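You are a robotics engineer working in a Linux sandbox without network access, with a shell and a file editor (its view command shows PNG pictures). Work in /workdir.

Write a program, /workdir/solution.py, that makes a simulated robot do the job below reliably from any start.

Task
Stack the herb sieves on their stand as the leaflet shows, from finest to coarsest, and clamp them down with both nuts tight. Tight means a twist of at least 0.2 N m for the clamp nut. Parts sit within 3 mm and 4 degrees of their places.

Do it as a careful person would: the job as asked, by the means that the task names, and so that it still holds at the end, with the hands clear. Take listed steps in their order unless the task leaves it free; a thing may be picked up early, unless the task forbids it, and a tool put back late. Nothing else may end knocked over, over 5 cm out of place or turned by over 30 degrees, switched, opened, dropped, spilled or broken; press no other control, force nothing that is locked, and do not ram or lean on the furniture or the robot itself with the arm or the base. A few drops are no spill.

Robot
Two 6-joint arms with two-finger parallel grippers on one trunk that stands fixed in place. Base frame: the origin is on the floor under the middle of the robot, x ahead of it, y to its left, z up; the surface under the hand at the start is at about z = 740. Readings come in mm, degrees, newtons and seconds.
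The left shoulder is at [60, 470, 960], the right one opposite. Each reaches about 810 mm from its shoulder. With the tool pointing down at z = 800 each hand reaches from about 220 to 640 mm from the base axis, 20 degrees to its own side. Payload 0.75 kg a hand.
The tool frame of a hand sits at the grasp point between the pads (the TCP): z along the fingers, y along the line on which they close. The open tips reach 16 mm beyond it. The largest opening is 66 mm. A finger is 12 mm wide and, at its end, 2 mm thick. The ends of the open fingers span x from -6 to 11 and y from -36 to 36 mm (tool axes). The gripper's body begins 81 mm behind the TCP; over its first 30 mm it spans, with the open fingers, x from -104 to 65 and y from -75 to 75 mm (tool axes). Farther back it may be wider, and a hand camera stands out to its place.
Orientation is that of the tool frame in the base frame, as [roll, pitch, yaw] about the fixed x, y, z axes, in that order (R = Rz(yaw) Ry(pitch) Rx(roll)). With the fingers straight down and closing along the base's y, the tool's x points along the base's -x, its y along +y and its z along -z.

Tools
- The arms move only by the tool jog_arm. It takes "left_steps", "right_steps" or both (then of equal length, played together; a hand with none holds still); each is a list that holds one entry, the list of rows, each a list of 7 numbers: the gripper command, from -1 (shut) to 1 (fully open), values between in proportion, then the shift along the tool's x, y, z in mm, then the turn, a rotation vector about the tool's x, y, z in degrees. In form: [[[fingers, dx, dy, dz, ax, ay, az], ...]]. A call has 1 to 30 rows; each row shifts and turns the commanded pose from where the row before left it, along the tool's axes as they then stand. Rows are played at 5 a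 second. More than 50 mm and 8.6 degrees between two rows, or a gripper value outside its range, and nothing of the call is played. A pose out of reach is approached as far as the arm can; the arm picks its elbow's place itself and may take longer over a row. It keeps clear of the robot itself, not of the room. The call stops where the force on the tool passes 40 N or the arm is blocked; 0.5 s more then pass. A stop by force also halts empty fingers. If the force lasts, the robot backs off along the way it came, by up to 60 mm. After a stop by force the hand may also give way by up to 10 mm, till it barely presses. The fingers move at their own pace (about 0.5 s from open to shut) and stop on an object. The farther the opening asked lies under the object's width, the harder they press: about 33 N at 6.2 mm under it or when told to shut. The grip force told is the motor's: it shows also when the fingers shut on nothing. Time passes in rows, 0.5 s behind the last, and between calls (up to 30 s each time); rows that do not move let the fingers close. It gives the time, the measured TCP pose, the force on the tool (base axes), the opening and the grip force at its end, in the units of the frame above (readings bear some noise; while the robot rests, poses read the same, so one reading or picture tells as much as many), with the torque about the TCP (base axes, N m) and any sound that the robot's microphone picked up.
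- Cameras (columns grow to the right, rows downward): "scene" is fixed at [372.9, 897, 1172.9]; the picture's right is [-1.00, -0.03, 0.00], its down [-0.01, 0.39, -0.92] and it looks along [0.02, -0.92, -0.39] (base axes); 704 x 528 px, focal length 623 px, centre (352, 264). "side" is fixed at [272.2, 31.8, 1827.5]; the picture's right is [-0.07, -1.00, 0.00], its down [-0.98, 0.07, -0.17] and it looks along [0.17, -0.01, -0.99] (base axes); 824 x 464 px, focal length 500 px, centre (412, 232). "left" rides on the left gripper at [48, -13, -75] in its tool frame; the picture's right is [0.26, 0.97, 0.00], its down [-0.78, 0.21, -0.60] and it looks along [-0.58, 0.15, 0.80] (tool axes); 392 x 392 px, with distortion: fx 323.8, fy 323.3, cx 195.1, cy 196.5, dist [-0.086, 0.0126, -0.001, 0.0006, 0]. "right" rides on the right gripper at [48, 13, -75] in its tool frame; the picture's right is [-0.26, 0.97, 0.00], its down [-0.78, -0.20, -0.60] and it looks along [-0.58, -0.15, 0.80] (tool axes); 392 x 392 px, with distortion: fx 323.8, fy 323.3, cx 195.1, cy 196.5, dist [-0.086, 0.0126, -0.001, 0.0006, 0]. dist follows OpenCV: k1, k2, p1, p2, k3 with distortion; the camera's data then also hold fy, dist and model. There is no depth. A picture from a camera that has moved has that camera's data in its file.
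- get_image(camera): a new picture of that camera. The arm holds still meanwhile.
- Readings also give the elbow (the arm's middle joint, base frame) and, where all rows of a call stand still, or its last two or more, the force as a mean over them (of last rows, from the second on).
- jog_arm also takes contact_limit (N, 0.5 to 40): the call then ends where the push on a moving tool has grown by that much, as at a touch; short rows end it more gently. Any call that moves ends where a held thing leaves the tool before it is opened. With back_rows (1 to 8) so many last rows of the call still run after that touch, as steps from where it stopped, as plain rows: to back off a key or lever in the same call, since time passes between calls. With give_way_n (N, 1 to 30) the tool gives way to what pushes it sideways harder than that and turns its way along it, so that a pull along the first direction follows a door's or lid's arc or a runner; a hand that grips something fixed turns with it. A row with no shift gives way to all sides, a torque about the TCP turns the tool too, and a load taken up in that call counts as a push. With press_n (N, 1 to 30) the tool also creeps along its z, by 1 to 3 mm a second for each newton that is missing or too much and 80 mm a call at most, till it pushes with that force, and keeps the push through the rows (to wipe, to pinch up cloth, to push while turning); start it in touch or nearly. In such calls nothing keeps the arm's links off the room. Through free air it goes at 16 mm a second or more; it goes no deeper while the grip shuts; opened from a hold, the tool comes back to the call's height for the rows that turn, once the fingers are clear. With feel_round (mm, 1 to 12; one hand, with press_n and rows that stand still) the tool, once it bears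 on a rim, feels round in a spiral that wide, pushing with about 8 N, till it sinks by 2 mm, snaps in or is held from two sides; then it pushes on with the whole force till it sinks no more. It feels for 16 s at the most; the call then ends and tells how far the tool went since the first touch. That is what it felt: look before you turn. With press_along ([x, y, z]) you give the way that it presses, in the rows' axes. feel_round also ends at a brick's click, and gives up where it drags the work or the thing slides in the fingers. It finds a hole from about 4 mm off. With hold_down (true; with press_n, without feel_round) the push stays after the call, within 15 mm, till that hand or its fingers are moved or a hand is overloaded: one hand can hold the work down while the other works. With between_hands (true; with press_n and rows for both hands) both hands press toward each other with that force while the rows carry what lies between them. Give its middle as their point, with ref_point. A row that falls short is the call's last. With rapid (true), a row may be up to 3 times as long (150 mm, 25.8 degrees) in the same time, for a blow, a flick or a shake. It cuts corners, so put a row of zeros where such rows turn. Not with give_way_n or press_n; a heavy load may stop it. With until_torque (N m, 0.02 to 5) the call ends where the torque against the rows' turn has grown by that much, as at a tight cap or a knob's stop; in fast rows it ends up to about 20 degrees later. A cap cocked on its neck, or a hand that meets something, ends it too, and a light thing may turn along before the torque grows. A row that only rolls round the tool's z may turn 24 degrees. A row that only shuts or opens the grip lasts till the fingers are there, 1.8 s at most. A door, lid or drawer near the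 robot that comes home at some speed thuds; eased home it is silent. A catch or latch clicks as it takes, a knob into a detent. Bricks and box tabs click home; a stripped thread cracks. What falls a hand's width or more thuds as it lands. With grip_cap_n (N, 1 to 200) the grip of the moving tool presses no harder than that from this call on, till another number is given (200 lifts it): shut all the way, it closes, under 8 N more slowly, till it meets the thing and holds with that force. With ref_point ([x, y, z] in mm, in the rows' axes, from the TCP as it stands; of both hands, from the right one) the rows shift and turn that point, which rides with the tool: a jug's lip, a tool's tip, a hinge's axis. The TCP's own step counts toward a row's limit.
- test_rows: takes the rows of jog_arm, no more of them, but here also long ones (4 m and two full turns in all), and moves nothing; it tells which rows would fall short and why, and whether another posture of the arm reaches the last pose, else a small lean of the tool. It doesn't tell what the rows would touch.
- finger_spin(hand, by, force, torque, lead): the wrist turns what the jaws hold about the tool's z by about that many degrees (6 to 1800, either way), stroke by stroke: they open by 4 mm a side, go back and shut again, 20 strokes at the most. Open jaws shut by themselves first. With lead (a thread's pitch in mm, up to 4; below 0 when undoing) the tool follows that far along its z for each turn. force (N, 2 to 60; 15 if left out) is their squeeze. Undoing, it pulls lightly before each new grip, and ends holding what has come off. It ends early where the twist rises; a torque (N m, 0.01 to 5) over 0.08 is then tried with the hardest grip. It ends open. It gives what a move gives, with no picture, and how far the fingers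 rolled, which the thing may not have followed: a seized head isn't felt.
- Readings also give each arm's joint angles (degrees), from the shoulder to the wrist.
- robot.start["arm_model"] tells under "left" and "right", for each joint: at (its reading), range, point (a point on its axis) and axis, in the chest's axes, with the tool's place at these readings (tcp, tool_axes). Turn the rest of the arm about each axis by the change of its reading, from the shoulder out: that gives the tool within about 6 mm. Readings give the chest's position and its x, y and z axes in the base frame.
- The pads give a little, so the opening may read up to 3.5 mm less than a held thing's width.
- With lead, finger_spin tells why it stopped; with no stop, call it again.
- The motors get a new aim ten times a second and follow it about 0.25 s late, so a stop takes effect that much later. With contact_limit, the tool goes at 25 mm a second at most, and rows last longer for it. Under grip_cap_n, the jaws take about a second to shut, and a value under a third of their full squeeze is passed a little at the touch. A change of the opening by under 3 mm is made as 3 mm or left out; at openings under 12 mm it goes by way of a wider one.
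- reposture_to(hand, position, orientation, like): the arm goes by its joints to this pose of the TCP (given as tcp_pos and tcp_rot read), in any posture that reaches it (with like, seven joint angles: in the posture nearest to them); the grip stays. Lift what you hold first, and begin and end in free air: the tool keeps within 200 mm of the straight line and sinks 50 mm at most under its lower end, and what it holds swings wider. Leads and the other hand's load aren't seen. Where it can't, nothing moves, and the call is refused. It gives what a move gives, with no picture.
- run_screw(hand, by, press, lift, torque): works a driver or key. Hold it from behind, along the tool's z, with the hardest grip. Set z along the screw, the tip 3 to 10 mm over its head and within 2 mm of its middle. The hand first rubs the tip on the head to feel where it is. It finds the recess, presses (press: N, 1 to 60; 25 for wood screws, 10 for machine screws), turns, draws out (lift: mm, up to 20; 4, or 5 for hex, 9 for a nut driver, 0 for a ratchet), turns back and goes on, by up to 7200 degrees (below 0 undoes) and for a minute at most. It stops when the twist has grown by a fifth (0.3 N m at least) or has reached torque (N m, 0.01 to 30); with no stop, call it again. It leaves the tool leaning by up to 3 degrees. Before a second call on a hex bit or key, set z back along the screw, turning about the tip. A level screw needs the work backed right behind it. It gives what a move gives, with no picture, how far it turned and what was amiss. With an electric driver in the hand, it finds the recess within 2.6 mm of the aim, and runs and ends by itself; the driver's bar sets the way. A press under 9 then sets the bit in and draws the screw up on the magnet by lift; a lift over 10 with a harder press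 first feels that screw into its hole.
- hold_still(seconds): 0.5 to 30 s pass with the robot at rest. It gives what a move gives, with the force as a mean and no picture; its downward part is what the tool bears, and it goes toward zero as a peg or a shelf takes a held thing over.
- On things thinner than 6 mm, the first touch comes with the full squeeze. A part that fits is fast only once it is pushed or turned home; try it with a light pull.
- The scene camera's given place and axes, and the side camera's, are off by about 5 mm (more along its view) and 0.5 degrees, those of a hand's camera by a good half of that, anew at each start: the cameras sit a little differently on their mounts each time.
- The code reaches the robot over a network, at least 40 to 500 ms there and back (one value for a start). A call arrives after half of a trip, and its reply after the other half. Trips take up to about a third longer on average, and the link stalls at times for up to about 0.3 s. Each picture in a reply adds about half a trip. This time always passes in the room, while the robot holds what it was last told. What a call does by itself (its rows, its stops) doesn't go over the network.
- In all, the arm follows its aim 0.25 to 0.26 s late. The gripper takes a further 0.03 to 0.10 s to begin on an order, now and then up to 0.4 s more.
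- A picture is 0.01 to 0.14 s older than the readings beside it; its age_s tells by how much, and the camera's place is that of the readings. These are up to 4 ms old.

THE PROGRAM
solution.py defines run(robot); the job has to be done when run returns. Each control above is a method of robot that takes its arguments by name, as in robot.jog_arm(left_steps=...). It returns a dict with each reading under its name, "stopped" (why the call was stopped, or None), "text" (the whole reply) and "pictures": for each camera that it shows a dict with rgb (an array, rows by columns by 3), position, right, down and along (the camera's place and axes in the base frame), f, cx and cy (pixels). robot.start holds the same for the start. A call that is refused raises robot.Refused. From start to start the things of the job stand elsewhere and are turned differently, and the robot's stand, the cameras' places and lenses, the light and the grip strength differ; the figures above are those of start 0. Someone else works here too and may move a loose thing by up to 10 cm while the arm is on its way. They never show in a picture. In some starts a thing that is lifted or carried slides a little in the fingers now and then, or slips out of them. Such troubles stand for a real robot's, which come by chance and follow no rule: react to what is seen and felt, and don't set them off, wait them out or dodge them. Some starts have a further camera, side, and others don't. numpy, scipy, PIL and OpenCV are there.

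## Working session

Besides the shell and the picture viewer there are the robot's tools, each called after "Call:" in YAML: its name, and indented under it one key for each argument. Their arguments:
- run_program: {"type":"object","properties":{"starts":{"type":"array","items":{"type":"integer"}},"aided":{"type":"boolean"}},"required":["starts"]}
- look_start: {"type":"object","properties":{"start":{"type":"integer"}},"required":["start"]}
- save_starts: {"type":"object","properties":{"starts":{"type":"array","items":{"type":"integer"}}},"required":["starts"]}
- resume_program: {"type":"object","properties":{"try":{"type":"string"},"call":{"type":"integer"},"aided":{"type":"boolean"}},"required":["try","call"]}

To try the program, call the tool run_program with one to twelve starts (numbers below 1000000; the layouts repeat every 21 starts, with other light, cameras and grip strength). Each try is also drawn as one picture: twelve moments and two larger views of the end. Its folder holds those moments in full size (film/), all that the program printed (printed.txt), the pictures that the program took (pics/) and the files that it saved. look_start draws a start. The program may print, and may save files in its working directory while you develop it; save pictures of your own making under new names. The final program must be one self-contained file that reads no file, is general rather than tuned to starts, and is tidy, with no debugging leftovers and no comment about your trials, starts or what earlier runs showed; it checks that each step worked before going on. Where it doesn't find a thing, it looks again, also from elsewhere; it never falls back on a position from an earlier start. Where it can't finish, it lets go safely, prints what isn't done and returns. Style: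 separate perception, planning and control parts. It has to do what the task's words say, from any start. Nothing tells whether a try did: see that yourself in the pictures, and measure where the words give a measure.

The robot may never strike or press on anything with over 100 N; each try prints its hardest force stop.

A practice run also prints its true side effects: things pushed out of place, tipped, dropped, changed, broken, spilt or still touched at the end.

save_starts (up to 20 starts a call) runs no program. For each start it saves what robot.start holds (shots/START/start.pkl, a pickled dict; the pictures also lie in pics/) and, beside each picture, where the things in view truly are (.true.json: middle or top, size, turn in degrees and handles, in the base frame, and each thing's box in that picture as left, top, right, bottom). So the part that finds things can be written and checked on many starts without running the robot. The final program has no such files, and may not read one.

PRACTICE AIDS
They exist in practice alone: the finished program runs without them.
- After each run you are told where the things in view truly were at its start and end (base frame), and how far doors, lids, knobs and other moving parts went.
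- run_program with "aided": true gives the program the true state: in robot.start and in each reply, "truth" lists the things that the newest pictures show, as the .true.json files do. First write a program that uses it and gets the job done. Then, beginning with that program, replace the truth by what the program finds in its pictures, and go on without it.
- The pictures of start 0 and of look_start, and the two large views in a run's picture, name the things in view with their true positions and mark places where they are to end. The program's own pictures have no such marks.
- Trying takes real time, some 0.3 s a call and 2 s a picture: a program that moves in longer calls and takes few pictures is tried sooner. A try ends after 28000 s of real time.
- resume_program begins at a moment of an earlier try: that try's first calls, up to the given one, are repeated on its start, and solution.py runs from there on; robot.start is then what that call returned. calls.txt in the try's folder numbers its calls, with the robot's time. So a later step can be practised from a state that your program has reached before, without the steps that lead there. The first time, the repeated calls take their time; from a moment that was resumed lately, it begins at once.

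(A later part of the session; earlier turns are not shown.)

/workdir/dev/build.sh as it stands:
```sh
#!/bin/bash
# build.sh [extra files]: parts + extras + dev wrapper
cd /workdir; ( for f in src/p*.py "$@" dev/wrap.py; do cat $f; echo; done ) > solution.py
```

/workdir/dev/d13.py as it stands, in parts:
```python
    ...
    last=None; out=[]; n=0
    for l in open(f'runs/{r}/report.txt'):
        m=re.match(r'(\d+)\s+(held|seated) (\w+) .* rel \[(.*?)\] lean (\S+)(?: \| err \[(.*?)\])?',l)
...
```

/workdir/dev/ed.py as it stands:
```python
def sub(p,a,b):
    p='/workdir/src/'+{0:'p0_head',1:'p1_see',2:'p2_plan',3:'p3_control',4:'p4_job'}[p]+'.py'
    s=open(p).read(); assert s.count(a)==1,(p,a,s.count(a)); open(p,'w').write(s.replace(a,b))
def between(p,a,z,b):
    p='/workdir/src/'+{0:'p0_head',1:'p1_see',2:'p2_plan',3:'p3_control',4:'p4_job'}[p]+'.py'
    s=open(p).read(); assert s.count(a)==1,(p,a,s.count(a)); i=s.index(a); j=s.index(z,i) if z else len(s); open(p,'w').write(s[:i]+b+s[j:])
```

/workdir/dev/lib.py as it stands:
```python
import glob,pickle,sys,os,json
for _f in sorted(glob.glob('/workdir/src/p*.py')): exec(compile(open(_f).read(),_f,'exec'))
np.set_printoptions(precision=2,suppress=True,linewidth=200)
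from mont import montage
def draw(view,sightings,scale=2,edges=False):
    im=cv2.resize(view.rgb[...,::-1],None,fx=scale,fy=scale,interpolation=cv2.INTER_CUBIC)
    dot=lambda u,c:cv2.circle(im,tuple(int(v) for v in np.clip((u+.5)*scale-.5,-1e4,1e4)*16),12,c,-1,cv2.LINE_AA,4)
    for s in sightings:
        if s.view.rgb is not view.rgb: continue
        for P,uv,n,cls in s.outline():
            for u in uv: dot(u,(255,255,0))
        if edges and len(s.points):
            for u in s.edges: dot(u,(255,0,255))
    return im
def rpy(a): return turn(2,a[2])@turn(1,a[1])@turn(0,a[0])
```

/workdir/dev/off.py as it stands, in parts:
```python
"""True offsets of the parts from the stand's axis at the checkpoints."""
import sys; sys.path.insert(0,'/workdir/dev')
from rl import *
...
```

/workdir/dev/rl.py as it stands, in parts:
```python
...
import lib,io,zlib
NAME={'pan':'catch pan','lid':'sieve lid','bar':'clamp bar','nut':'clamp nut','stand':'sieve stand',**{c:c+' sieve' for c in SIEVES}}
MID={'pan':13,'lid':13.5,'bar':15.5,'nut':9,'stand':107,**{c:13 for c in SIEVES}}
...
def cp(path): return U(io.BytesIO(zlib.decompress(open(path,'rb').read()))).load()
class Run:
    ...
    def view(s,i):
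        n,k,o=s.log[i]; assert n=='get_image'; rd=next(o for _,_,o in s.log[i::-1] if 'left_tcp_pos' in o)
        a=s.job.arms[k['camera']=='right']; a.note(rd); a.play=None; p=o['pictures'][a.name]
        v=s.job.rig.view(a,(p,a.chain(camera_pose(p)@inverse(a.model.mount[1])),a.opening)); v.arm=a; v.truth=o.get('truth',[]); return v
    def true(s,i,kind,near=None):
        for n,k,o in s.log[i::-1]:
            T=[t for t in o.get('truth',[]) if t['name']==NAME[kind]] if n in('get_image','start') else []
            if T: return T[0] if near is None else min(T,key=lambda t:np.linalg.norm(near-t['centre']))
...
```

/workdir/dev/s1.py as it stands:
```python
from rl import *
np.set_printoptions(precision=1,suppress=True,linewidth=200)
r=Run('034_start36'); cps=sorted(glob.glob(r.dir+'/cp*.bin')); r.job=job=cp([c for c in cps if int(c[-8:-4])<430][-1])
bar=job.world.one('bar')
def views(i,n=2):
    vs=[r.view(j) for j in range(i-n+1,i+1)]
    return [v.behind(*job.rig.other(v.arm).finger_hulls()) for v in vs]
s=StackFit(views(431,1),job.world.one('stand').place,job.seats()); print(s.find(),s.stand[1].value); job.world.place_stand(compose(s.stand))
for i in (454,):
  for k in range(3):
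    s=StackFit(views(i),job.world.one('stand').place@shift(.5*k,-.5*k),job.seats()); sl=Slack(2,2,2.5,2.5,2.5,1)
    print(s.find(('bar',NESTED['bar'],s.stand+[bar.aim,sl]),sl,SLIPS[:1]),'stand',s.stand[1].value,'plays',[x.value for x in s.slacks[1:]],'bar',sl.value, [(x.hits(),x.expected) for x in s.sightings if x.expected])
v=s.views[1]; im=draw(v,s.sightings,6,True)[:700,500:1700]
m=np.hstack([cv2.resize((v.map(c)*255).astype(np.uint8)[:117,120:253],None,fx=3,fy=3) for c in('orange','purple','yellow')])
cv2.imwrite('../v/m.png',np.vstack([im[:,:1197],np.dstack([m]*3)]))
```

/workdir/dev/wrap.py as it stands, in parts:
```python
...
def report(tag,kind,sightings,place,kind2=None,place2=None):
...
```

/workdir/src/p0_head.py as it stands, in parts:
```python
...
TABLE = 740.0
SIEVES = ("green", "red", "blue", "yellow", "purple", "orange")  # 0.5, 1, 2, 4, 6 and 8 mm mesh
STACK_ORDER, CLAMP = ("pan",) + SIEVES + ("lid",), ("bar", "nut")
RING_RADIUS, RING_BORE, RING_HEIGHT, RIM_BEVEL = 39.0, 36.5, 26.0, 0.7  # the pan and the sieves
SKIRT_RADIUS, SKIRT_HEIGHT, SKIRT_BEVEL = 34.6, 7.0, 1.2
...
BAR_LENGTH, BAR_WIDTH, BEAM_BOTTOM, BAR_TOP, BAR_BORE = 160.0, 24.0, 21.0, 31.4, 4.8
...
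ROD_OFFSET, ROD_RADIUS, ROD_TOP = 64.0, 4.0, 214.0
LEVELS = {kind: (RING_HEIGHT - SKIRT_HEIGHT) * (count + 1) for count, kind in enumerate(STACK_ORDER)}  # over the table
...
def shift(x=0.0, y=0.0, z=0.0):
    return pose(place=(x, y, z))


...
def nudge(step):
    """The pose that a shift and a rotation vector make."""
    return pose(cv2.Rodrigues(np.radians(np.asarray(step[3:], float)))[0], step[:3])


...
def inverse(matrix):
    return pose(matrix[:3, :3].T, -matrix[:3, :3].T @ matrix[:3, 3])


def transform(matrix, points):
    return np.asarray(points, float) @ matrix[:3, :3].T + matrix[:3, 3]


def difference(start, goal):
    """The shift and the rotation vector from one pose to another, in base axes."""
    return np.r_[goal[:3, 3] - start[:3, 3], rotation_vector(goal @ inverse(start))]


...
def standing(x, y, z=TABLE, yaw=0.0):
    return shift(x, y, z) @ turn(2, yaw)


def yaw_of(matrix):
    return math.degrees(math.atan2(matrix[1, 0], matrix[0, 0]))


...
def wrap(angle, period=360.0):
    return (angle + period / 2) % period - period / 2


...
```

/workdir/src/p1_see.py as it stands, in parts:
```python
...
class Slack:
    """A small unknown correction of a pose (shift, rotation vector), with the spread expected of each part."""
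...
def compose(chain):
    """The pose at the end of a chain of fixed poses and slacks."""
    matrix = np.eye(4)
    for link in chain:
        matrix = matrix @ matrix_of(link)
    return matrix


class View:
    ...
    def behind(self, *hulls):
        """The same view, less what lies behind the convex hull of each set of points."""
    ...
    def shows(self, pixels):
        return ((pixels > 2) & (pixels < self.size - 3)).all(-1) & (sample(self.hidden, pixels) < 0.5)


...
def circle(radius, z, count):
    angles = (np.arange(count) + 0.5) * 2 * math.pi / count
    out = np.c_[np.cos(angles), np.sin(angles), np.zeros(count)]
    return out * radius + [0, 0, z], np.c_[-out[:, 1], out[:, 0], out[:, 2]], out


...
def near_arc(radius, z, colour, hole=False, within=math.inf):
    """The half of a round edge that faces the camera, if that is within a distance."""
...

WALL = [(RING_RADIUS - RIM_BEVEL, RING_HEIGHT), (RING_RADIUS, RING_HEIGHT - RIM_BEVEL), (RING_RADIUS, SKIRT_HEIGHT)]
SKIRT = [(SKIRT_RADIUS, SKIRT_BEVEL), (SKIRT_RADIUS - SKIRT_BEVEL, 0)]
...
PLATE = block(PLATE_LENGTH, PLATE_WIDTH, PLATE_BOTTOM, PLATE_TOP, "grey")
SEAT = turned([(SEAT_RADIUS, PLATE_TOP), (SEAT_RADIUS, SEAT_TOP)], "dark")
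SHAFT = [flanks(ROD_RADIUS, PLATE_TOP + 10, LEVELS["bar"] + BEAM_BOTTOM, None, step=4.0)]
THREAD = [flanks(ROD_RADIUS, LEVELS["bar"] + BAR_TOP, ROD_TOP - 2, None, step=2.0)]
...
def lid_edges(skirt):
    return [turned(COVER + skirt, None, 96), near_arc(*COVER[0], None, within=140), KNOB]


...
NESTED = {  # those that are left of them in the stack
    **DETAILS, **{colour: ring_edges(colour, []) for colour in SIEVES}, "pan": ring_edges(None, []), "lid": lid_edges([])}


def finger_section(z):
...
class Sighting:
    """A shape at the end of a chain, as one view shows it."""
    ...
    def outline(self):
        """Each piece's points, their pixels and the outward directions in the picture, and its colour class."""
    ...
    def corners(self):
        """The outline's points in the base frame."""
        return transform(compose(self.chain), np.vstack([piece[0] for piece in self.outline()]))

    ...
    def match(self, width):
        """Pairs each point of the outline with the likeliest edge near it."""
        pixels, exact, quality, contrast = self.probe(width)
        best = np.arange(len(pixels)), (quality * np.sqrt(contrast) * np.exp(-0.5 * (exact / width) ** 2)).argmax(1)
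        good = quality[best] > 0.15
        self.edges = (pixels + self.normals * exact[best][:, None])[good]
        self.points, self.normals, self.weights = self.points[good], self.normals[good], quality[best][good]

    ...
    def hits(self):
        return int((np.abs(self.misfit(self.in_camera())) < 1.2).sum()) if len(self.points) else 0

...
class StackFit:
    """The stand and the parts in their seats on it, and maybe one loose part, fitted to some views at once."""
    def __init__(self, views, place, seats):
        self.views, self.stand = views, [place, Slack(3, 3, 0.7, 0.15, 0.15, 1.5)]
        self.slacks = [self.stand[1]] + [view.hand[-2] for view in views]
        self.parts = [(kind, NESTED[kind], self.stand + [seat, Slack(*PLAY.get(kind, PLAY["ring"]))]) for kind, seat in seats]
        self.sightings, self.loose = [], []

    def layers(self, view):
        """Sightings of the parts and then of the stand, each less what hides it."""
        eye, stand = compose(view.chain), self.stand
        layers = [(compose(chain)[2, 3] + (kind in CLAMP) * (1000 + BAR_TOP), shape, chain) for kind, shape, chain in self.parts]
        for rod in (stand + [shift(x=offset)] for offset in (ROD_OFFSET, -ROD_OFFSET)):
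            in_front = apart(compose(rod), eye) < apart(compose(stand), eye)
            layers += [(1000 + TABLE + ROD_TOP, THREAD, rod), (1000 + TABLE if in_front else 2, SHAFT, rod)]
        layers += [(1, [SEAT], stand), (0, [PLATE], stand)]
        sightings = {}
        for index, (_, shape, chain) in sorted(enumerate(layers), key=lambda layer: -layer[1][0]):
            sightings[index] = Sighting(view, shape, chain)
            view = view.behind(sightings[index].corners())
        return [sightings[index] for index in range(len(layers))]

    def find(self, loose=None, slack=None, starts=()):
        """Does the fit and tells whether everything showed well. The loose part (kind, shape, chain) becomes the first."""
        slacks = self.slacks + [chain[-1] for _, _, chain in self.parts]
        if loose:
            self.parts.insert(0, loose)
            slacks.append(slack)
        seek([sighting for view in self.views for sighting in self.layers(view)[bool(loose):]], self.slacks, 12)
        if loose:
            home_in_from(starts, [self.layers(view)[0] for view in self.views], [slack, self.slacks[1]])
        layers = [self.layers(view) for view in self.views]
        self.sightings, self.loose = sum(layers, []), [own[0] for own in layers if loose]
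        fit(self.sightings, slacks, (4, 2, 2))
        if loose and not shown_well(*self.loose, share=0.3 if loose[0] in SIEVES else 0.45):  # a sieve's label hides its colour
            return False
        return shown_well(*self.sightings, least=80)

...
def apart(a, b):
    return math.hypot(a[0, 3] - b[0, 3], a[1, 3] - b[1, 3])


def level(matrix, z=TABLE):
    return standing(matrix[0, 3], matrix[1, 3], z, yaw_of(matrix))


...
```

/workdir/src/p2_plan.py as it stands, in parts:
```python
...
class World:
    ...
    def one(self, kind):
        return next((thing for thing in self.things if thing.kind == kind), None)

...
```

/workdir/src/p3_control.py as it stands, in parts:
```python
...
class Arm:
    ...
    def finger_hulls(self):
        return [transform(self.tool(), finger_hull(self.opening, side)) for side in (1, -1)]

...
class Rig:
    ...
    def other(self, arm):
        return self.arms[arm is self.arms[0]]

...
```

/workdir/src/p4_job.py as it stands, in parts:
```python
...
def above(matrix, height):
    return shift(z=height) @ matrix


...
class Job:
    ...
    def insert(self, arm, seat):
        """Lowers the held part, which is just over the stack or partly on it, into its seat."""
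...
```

View /workdir/v/m.png

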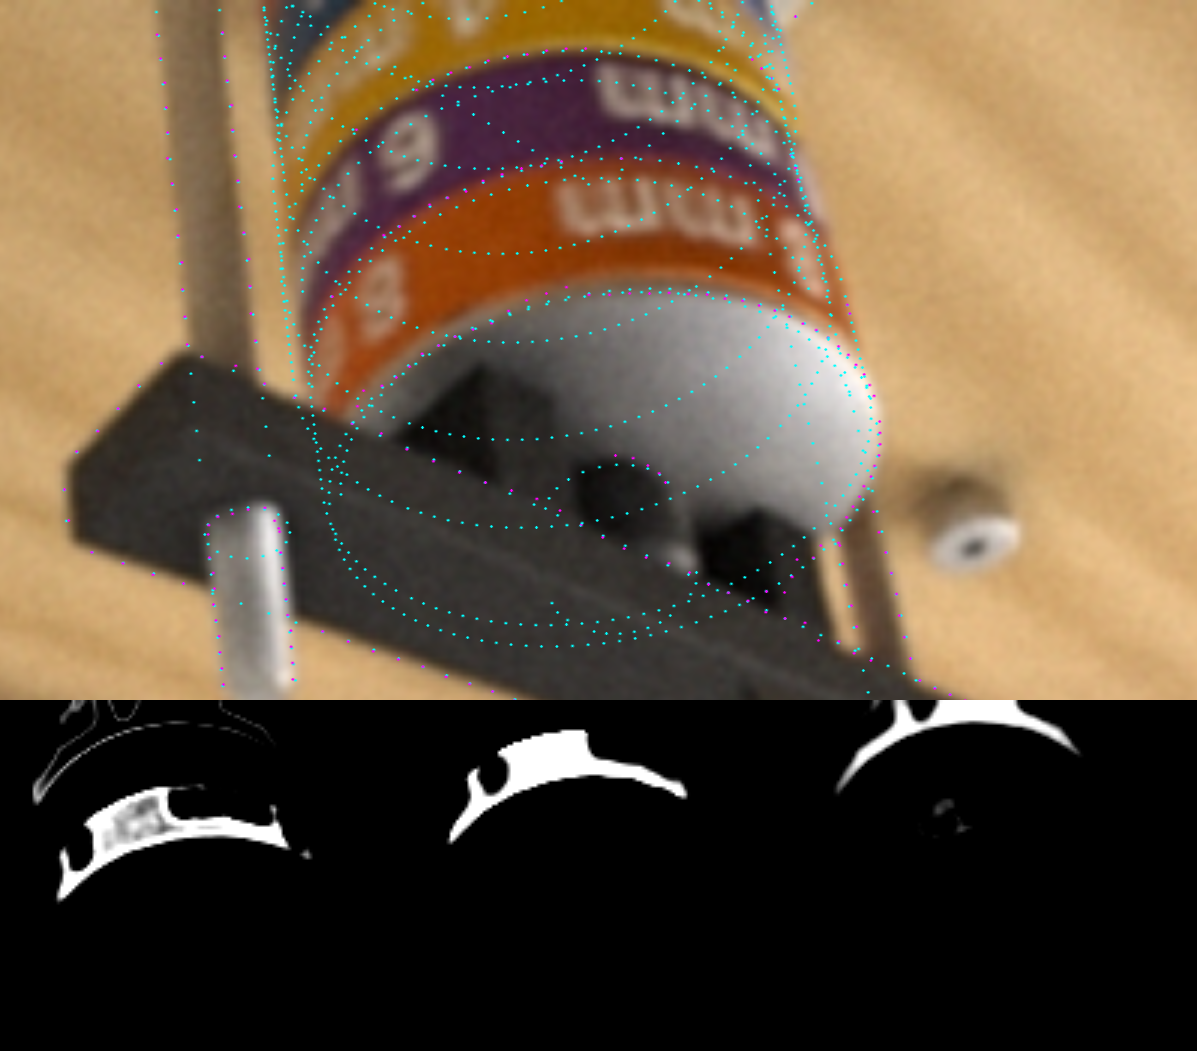

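```bash
cd /workdir/dev && cp -r ../src ../src_v3 && cat > s2.py <<'E'
"""Replays the stand fits (with prior = truth + usual error + noise)."""
from rl import *
import re
rng=np.random.default_rng(1); R=[]
for run in sys.argv[2:]:
    r=Run(run); cps=sorted(glob.glob(r.dir+'/cp*.bin')); E=[]
    lines=[l for l in open(r.dir+'/report.txt') if re.match(r'\d+\s+(stand|seated) ',l)]
    for l in lines[::int(sys.argv[1])]:
        i=int(l.split()[0]); before=[c for c in cps if int(c[-8:-4])<i]
        if not before: continue
        r.job=job=cp(before[-1]); n=1+(r.log[i-1][0]=='get_image' and r.log[i-1][1]!=r.log[i][1])
        if not job.seats() or 'seated' in l and ('nut' not in l and 'bar' not in l): continue
        vs=[r.view(j) for j in range(i-n+1,i+1)]; vs=[v.behind(*job.rig.other(v.arm).finger_hulls()) for v in vs]
        t=r.true(i,'stand'); t0=r.true(int(before[-1][-8:-4]),'stand'); p0=job.world.one('stand').place
        if math.dist(t['centre'],t0['centre'])>30: continue
        prior=standing(*(p0[:2,3]+np.subtract(t['centre'],t0['centre'])[:2]),yaw=yaw_of(p0)+wrap(t['yaw']-t0['yaw'],180))
        seats=job.seats(); loose=None
        if 'seated bar' in l: sl=Slack(2,2,2.5,2.5,2.5,1)
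        seats=[(k,above(s,192.9-s[2,3]) if k=='nut' and 0 else s) for k,s in seats]
        if 'seated nut' in l or any(k=='nut' for k,_ in seats):
            T=[x for x in r.log[i][2]['truth'] if x['name']=='clamp nut' and x['centre'][2]>900]
            seats=[(k,s) for k,s in seats if k!='nut']+[('nut',shift(64*np.sign(transform(inverse(prior),x['centre'])[0]),0,x['centre'][2]-749)) for x in T]
        if 'seated bar' in l: seats=seats+[('bar',shift(z=LEVELS['bar']))]
        s=StackFit(vs,prior@nudge(rng.normal(size=6)*[1.5,1.5,0,0,0,.7]),seats); s.find()
        R.append((sum(x.hits() for x in s.sightings)/sum(x.expected for x in s.sightings),*difference(prior,compose(s.stand))[:3],run,i))
A=np.array([x[:4] for x in R]); print(len(A),'share',np.percentile(A[:,0],[0,5,50]),'rms',np.sqrt((A[:,1:]**2).mean(0)),'mean',A[:,1:].mean(0),'worst',[(x[4][-2:],x[5],np.round(x[:4],1).tolist()) for x in sorted(R,key=lambda x:-np.linalg.norm(np.multiply(x[1:4],[1,1,2])))[:3]])
E
(OMP_NUM_THREADS=1 python3 s2.py 1 034_start36 034_start35 & OMP_NUM_THREADS=1 python3 s2.py 1 033_start33 034_start39; wait)
cat > /tmp/e4.py <<'E'
import sys; sys.path.insert(0,'/workdir/dev')
from ed import *
sub(1,'''WALL = [(RING_RADIUS - RIM''','''def seam(colour):
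    """Where a part meets the ring under it, known by that ring's colour. A sieve's own is broken up there by its label."""
    def piece(eye):
        points, tangents, _, _ = near_arc(RING_RADIUS, SKIRT_HEIGHT, None)(eye)
        return points, tangents, np.tile([0.0, 0.0, 1.0], (len(points), 1)), colour
    return piece


WALL = [(RING_RADIUS - RIM''')
sub(1,'''"lid": lid_edges([])}
''','''"lid": lid_edges([])}
SEATED = {**NESTED, **{kind: NESTED[kind] + [seam(under)] for under, kind in zip(SIEVES, STACK_ORDER[2:])}}
''')
sub(1,'self.parts = [(kind, NESTED[kind], self.stand','self.parts = [(kind, SEATED[kind], self.stand')
between(1,'    def layers(self, view):','    def find(self','''    def layers(self, view):
        """Sightings of the parts and then of the stand, each less what hides it: that which is nearer to the camera's level."""
        eye, stand, thread = compose(view.chain), self.stand, TABLE + ROD_TOP
        layers = [(compose(chain)[2, 3] + (BAR_TOP + 5 if kind in CLAMP else 16), shape, chain) for kind, shape, chain in self.parts]
        for rod in (stand + [shift(x=offset)] for offset in (ROD_OFFSET, -ROD_OFFSET)):
            in_front = apart(compose(rod), eye) < apart(compose(stand), eye)
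            layers += [(thread, THREAD, rod), (min(eye[2, 3], thread - 22) if in_front else 2, SHAFT, rod)]
        layers += [(1, [SEAT], stand), (0, [PLATE], stand)]
        sightings = {}
        for index, (_, shape, chain) in sorted(enumerate(layers), key=lambda layer: abs(layer[1][0] - eye[2, 3])):
            sightings[index] = Sighting(view, shape, chain)
            view = view.behind(sightings[index].corners())
        return [sightings[index] for index in range(len(layers))]

''')
E
python3 /tmp/e4.py; (OMP_NUM_THREADS=1 python3 s2.py 1 034_start36 034_start35 & OMP_NUM_THREADS=1 python3 s2.py 1 033_start33 034_start39; wait); OMP_NUM_THREADS=1 python3 s1.py | cut -c1-200
```

```text
76 share [0.49 0.56 0.73] rms [1.03 0.69 0.5 ] mean [ 0.27  0.06 -0.27] worst [('36', 157, [0.9, 0.5, 1.9, -0.9]), ('36', 664, [0.8, 2.1, -1.4, -0.3]), ('36', 655, [0.8, 1.9, -1.4, -0.4])]
74 share [0.48 0.55 0.73] rms [1.32 1.5  0.53] mean [ 0.31  0.18 -0.37] worst [('39', 514, [0.9, -2.5, -2.5, -0.9]), ('39', 766, [0.7, -1.6, 3.1, -0.7]), ('39', 602, [0.5, 3.7, 0.1, -0.4])]
74 share [0.53 0.58 0.69] rms [1.3  1.51 0.54] mean [ 0.29  0.19 -0.37] worst [('39', 514, [0.9, -2.5, -2.4, -0.9]), ('39', 602, [0.6, 3.6, 0.6, -0.5]), ('39', 766, [0.6, -1.6, 3.1, -0.7])]
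76 share [0.55 0.59 0.69] rms [1.   0.68 0.5 ] mean [ 0.25  0.1  -0.28] worst [('36', 553, [0.6, 1.5, 0.3, -1.1]), ('36', 157, [0.9, 0.5, 1.9, -0.9]), ('36', 664, [0.8, 2.1, -1.4, -0.3])]
True [ 0.8 -1.1 -0.4 -0.   0.1 -0. ]
True stand [-0.7  0.8 -0.2 -0.1  0.1 -0.4] plays [array([-0.1, -0.2, -0.1,  0.1, -0. ,  0.1]), array([-0.2, -0.1,  0.1, -0.1, -0.1, -0. ])] bar [ 0.2  0.6 -1.4  0.5  0.1 -0.2] [(64, 69), (50, 50), (0,
True stand [-1.1  1.2 -0.2 -0.1  0.1 -0.4] plays [array([-0. , -0.2, -0.1,  0.1, -0. ,  0.1]), array([-0.2, -0.2,  0.1, -0.1, -0.1, -0. ])] bar [ 0.1  0.6 -1.4  0.5  0.1 -0.2] [(67, 69), (50, 50), (0,
True stand [-1.6  1.7 -0.1 -0.1  0.  -0.4] plays [array([-0.1, -0.2, -0.1,  0.1, -0. ,  0.1]), array([-0.2, -0.2,  0.1, -0.1, -0.1, -0. ])] bar [ 0.2  0.7 -1.3  0.7  0.2 -0.2] [(67, 70), (50, 50), (0,
```

```bash
cd /workdir/dev && cat > s3.py <<'E'
from rl import *
ims=[]
for run,i in (('034_start35',763),('034_start39',445),('033_start33',1029)):
    r=Run(run); cps=sorted(glob.glob(r.dir+'/cp*.bin')); r.job=job=cp([c for c in cps if int(c[-8:-4])<i][-1])
    while r.log[i][0]!='get_image': i-=1
    v=r.view(i); s=StackFit([v],job.world.one('stand').place,job.seats()); print(s.find(),[(x.hits(),x.expected) for x in s.sightings])
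    im=cv2.resize(v.rgb[...,::-1],None,fx=2,fy=2,interpolation=cv2.INTER_CUBIC)
    dot=lambda u,c:cv2.circle(im,tuple(int(x) for x in np.clip((u+.5)*2-.5,-1e4,1e4)*16),18,c,-1,cv2.LINE_AA,4)
    for x in s.sightings:
        for _,uv,_,_ in x.outline():
            for u in uv[x.view.shows(uv)] if len(uv) else []: dot(u,(255,255,0))
        for u in (x.edges if len(x.points) else []): dot(u,(255,0,255))
    ims.append(im[:,170:600])
cv2.imwrite('../v/m.png',np.hstack(ims))
E
OMP_NUM_THREADS=1 python3 s3.py
```

```text
True [(5, 20), (0, 0), (15, 17), (25, 35), (21, 62), (23, 60), (19, 57), (20, 53), (41, 87), (23, 34), (54, 57), (0, 0), (0, 0), (0, 0), (71, 72), (15, 35), (63, 98)]
False [(40, 192), (39, 86), (28, 87), (21, 87), (11, 60), (2, 21), (6, 7), (4, 18), (38, 42), (10, 18), (9, 19), (0, 1), (31, 33)]
True [(57, 98), (73, 144), (61, 66), (92, 151), (81, 102), (76, 102), (66, 100), (57, 100), (59, 98), (17, 36), (16, 19), (0, 0), (12, 13), (0, 0), (55, 58), (5, 5), (29, 30)]
```

View /workdir/v/m.png

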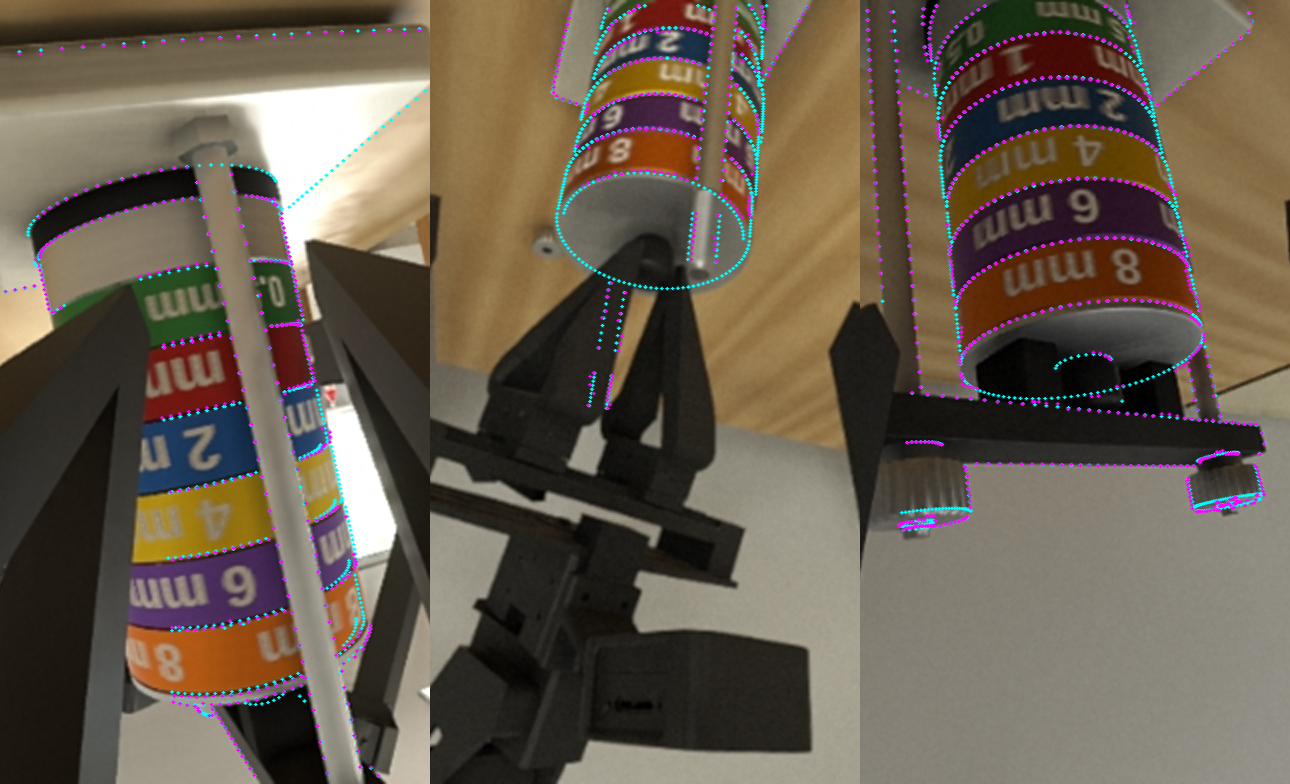

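```bash
cd /workdir/dev && sed -e 's/rng.normal(size=6)\*\[1.5,1.5,0,0,0,.7\]/np.r_[unit(rng.normal(size=2))*rng.uniform(8,25),0,0,0,rng.normal()*3]/' s2.py | head -n -1 > s4.py && cat >> s4.py <<'E'
A=np.array([x[:4] for x in R]); bad=np.linalg.norm(A[:,1:3],axis=1)>5
print(len(A),'bad',bad.sum(),np.sort(A[bad,0])[::-1][:14],'good',np.sort(A[~bad,0])[:5])
E
(OMP_NUM_THREADS=1 python3 s4.py 1 034_start36 034_start35 & OMP_NUM_THREADS=1 python3 s4.py 1 033_start33 034_start39; wait)
```

```text
74 bad 61 [0.87 0.65 0.54 0.48 0.48 0.47 0.47 0.46 0.42 0.41 0.41 0.41 0.41 0.38] good [0.39 0.51 0.51 0.52 0.52]
76 bad 61 [0.57 0.51 0.46 0.46 0.4  0.39 0.39 0.37 0.36 0.35 0.35 0.35 0.34 0.33] good [0.31 0.36 0.4  0.49 0.51]
```

```bash
cd /workdir && dev/build.sh
```

```text
(no output)
```

Call:
run_program:
  starts: [40,41,21,24,26]
  aided: true

```text
start 40: the program ran to its end; ended at 1319 s after 769 calls; force stops 0; side effects: none; picture: runs/035_start40/film.png
truly, at the start (base frame, mm): catch pan middle [508.0, -269.0, 753.0], turned 120.0 degrees; green sieve middle [496.0, 182.0, 753.0], turned -90.0 degrees; red sieve middle [271.0, 324.0, 753.0], turned -133.0 degrees; blue sieve middle [541.0, -139.0, 753.0], turned 117.0 degrees; yellow sieve middle [599.0, 347.0, 753.0], turned -37.0 degrees; purple sieve middle [655.0, 201.0, 753.0], turned -16.0 degrees; orange sieve middle [381.0, 99.0, 753.0], turned 165.0 degrees; sieve lid middle [375.0, -369.0, 753.0], turned 165.0 degrees; clamp bar middle [316.0, -60.0, 755.0], turned 162.0 degrees; clamp nut middle [487.0, 367.0, 749.0], turned -149.0 degrees; clamp nut middle [297.0, -137.0, 749.0], turned -84.0 degrees; sieve stand middle [520.0, 30.0, 847.0], turned -90.0 degrees
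truly, at the end (base frame, mm): catch pan middle [513.0, 32.0, 772.0], turned 179.0 degrees; green sieve middle [513.0, 32.0, 791.0], turned -149.0 degrees; red sieve middle [512.0, 32.0, 810.0], turned 96.0 degrees; blue sieve middle [512.0, 32.0, 829.0], turned 120.0 degrees; yellow sieve middle [513.0, 33.0, 848.0], turned -109.0 degrees; purple sieve middle [513.0, 32.0, 867.0], turned -17.0 degrees; orange sieve middle [512.0, 32.0, 886.0], turned 109.0 degrees; sieve lid middle [512.0, 31.0, 905.0], turned 146.0 degrees; clamp bar middle [513.0, 31.0, 917.0], turned 87.0 degrees; clamp nut middle [516.0, 95.0, 942.0], turned 61.0 degrees; clamp nut middle [510.0, -33.0, 942.0], turned -1.0 degrees
53   ! the bar has moved
The sieves are stacked and clamped.
calls 769 pics 230 cpu 205

start 41: the program ran to its end; ended at 1424 s after 819 calls; force stops 0; side effects: none; picture: runs/035_start41/film.png
truly, at the start (base frame, mm): catch pan middle [388.0, -134.0, 753.0], turned 84.0 degrees; green sieve middle [441.0, 174.0, 753.0], turned -101.0 degrees; red sieve middle [385.0, 287.0, 753.0], turned 94.0 degrees; blue sieve middle [641.0, -132.0, 753.0], turned -84.0 degrees; yellow sieve middle [623.0, 350.0, 753.0], turned -71.0 degrees; purple sieve middle [629.0, 185.0, 753.0], turned -80.0 degrees; orange sieve middle [532.0, -162.0, 753.0], turned -87.0 degrees; sieve lid middle [670.0, -253.0, 753.0], turned 71.0 degrees; clamp bar middle [471.0, 13.0, 755.0], turned 99.0 degrees; clamp nut middle [336.0, 58.0, 749.0], turned -121.0 degrees; clamp nut middle [508.0, -332.0, 749.0], turned 137.0 degrees; sieve stand middle [570.0, 30.0, 847.0], turned -90.0 degrees
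truly, at the end (base frame, mm): catch pan middle [558.0, 22.0, 772.0], turned 62.0 degrees; green sieve middle [559.0, 21.0, 791.0], turned -140.0 degrees; red sieve middle [559.0, 21.0, 810.0], turned 39.0 degrees; blue sieve middle [559.0, 21.0, 829.0], turned -85.0 degrees; yellow sieve middle [560.0, 21.0, 848.0], turned -106.0 degrees; purple sieve middle [560.0, 21.0, 867.0], turned -81.0 degrees; orange sieve middle [560.0, 21.0, 886.0], turned -57.0 degrees; sieve lid middle [560.0, 20.0, 905.0], turned 122.0 degrees; clamp bar middle [558.0, 20.0, 917.0], turned 90.0 degrees; clamp nut middle [558.0, 85.0, 942.0], turned 115.0 degrees; clamp nut middle [559.0, -43.0, 942.0], turned 178.0 degrees
The sieves are stacked and clamped.
calls 819 pics 232 cpu 203

start 21: the program ran to its end; ended at 1469 s after 827 calls; force stops 0; side effects: none; picture: runs/035_start21/film.png
truly, at the start (base frame, mm): catch pan middle [496.0, -302.0, 753.0], turned 66.0 degrees; green sieve middle [645.0, 239.0, 753.0], turned 104.0 degrees; red sieve middle [387.0, 265.0, 753.0], turned 95.0 degrees; blue sieve middle [617.0, -189.0, 753.0], turned -161.0 degrees; yellow sieve middle [562.0, 388.0, 753.0], turned -147.0 degrees; purple sieve middle [579.0, 124.0, 753.0], turned -97.0 degrees; orange sieve middle [500.0, -180.0, 753.0], turned -90.0 degrees; sieve lid middle [386.0, -121.0, 753.0], turned 40.0 degrees; clamp bar middle [383.0, 93.0, 755.0], turned -170.0 degrees; clamp nut middle [506.0, 255.0, 749.0], turned -75.0 degrees; clamp nut middle [542.0, -394.0, 749.0], turned -166.0 degrees; sieve stand middle [570.0, -20.0, 847.0], turned -90.0 degrees
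truly, at the end (base frame, mm): catch pan middle [562.0, -14.0, 772.0], turned 133.0 degrees; green sieve middle [562.0, -14.0, 791.0], turned 68.0 degrees; red sieve middle [563.0, -14.0, 810.0], turned 33.0 degrees; blue sieve middle [562.0, -14.0, 829.0], turned 180.0 degrees; yellow sieve middle [562.0, -14.0, 848.0], turned 135.0 degrees; purple sieve middle [562.0, -15.0, 867.0], turned -74.0 degrees; orange sieve middle [562.0, -15.0, 886.0], turned -68.0 degrees; sieve lid middle [562.0, -15.0, 905.0], turned 47.0 degrees; clamp bar middle [563.0, -15.0, 917.0], turned 89.0 degrees; clamp nut middle [564.0, 49.0, 942.0], turned 158.0 degrees; clamp nut middle [561.0, -79.0, 942.0], turned -95.0 degrees
The sieves are stacked and clamped.
calls 827 pics 238 cpu 200

start 24: the program ran to its end; ended at 962 s after 552 calls; force stops 0; side effects: none; picture: runs/035_start24/film.png
truly, at the start (base frame, mm): catch pan middle [268.0, -20.0, 753.0], turned 38.0 degrees; green sieve middle [448.0, 277.0, 753.0], turned -3.0 degrees; red sieve middle [406.0, 509.0, 753.0], turned 54.0 degrees; blue sieve middle [427.0, -260.0, 753.0], turned 122.0 degrees; yellow sieve middle [600.0, 322.0, 753.0], turned 144.0 degrees; purple sieve middle [577.0, 193.0, 753.0], turned 126.0 degrees; orange sieve middle [558.0, -143.0, 753.0], turned 123.0 degrees; sieve lid middle [583.0, -400.0, 753.0], turned -37.0 degrees; clamp bar middle [411.0, 57.0, 755.0], turned -103.0 degrees; clamp nut middle [372.0, 287.0, 749.0], turned 84.0 degrees; clamp nut middle [284.0, -270.0, 749.0], turned 71.0 degrees; sieve stand middle [520.0, 30.0, 847.0], turned -90.0 degrees
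truly, at the end (base frame, mm): catch pan middle [512.0, 31.0, 772.0], turned 125.0 degrees; green sieve middle [512.0, 31.0, 791.0], turned -37.0 degrees; red sieve middle [512.0, 30.0, 810.0], turned -42.0 degrees; blue sieve middle [512.0, 31.0, 829.0], turned -175.0 degrees; yellow sieve middle [512.0, 31.0, 848.0], turned 139.0 degrees; purple sieve middle [512.0, 30.0, 867.0], turned 77.0 degrees; orange sieve middle [512.0, 30.0, 886.0], turned 148.0 degrees; sieve lid middle [511.0, 29.0, 905.0], turned 24.0 degrees; clamp bar middle [511.0, 32.0, 917.0], turned -92.0 degrees; clamp nut middle [284.0, -51.0, 749.0], turned -57.0 degrees; clamp nut middle [284.0, -270.0, 749.0], turned 71.0 degrees
531   ! the nut has moved
531   ! no hand can bring the nut to its place
531   ! no hand can bring the nut to its place
531   ! no hand can bring the nut to its place
531   ! no hand can bring the nut to its place
531   ! no hand can bring the nut to its place
Stopped because no hand can bring the nut to its place. Not done: fit the left nut, fit the right nut, run the left nut down, tighten the right nut, tighten the left nut, put the stand back, check the stack, take the hands away.
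calls 552 pics 177 cpu 195

start 26: the program ran to its end; ended at 360 s after 178 calls; force stops 1, the hardest at 40 N; side effects: none; picture: runs/035_start26/film.png
truly, at the start (base frame, mm): catch pan middle [405.0, -459.0, 753.0], turned -168.0 degrees; green sieve middle [387.0, -208.0, 753.0], turned -124.0 degrees; red sieve middle [446.0, 274.0, 753.0], turned -72.0 degrees; blue sieve middle [620.0, -418.0, 753.0], turned 175.0 degrees; yellow sieve middle [479.0, 121.0, 753.0], turned 179.0 degrees; purple sieve middle [536.0, -8.0, 753.0], turned -114.0 degrees; orange sieve middle [360.0, -335.0, 753.0], turned 150.0 degrees; sieve lid middle [493.0, -578.0, 753.0], turned -89.0 degrees; clamp bar middle [653.0, -165.0, 755.0], turned -103.0 degrees; clamp nut middle [386.0, 4.0, 749.0], turned -66.0 degrees; clamp nut middle [618.0, -292.0, 749.0], turned -114.0 degrees; sieve stand middle [520.0, -170.0, 847.0], turned -90.0 degrees; leaflet middle [805.0, -326.0, 873.0], turned -88.0 degrees
truly, at the end (base frame, mm): catch pan middle [405.0, -459.0, 753.0], turned -168.0 degrees; green sieve middle [361.0, -227.0, 753.0], turned -124.0 degrees; red sieve middle [446.0, 274.0, 753.0], turned -72.0 degrees; blue sieve middle [620.0, -418.0, 753.0], turned 175.0 degrees; yellow sieve middle [479.0, 121.0, 753.0], turned 179.0 degrees; purple sieve middle [463.0, -318.0, 753.0], turned 175.0 degrees; orange sieve middle [360.0, -335.0, 753.0], turned 150.0 degrees; sieve lid middle [493.0, -578.0, 753.0], turned -89.0 degrees; clamp bar middle [630.0, -517.0, 755.0], turned -134.0 degrees; clamp nut middle [404.0, 47.0, 753.0], turned -31.0 degrees; clamp nut middle [618.0, -292.0, 749.0], turned -114.0 degrees; sieve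 stand middle [525.0, -173.0, 847.0], turned -93.0 degrees; tall tripod middle [535.0, 665.0, 789.0], turned -90.0 degrees
141   ! the left hand does not hold the nut
161   ! a move was stopped: stopped in row 1 (left hand): the force on the tool passed its limit at 40 N (the readings are from after the stop); the commanded pose is now the measured one
176   ! a hand missed its rod
176   ! the hands cannot get at the rods
176   ! the hands cannot get at the rods
176   ! the hands cannot get at the rods
Stopped because the hands cannot get at the rods. Not done: draw the stand near, stack the pan, stack the green sieve, stack the red sieve, stack the blue sieve, stack the yellow sieve, stack the purple sieve, stack the orange sieve, stack the lid, fit the bar, fit the left nut, fit the right nut, run the left nut down, tighten the right nut, tighten the left nut, put the stand back, check the stack, take the hands away.
calls 178 pics 48 cpu 75
```

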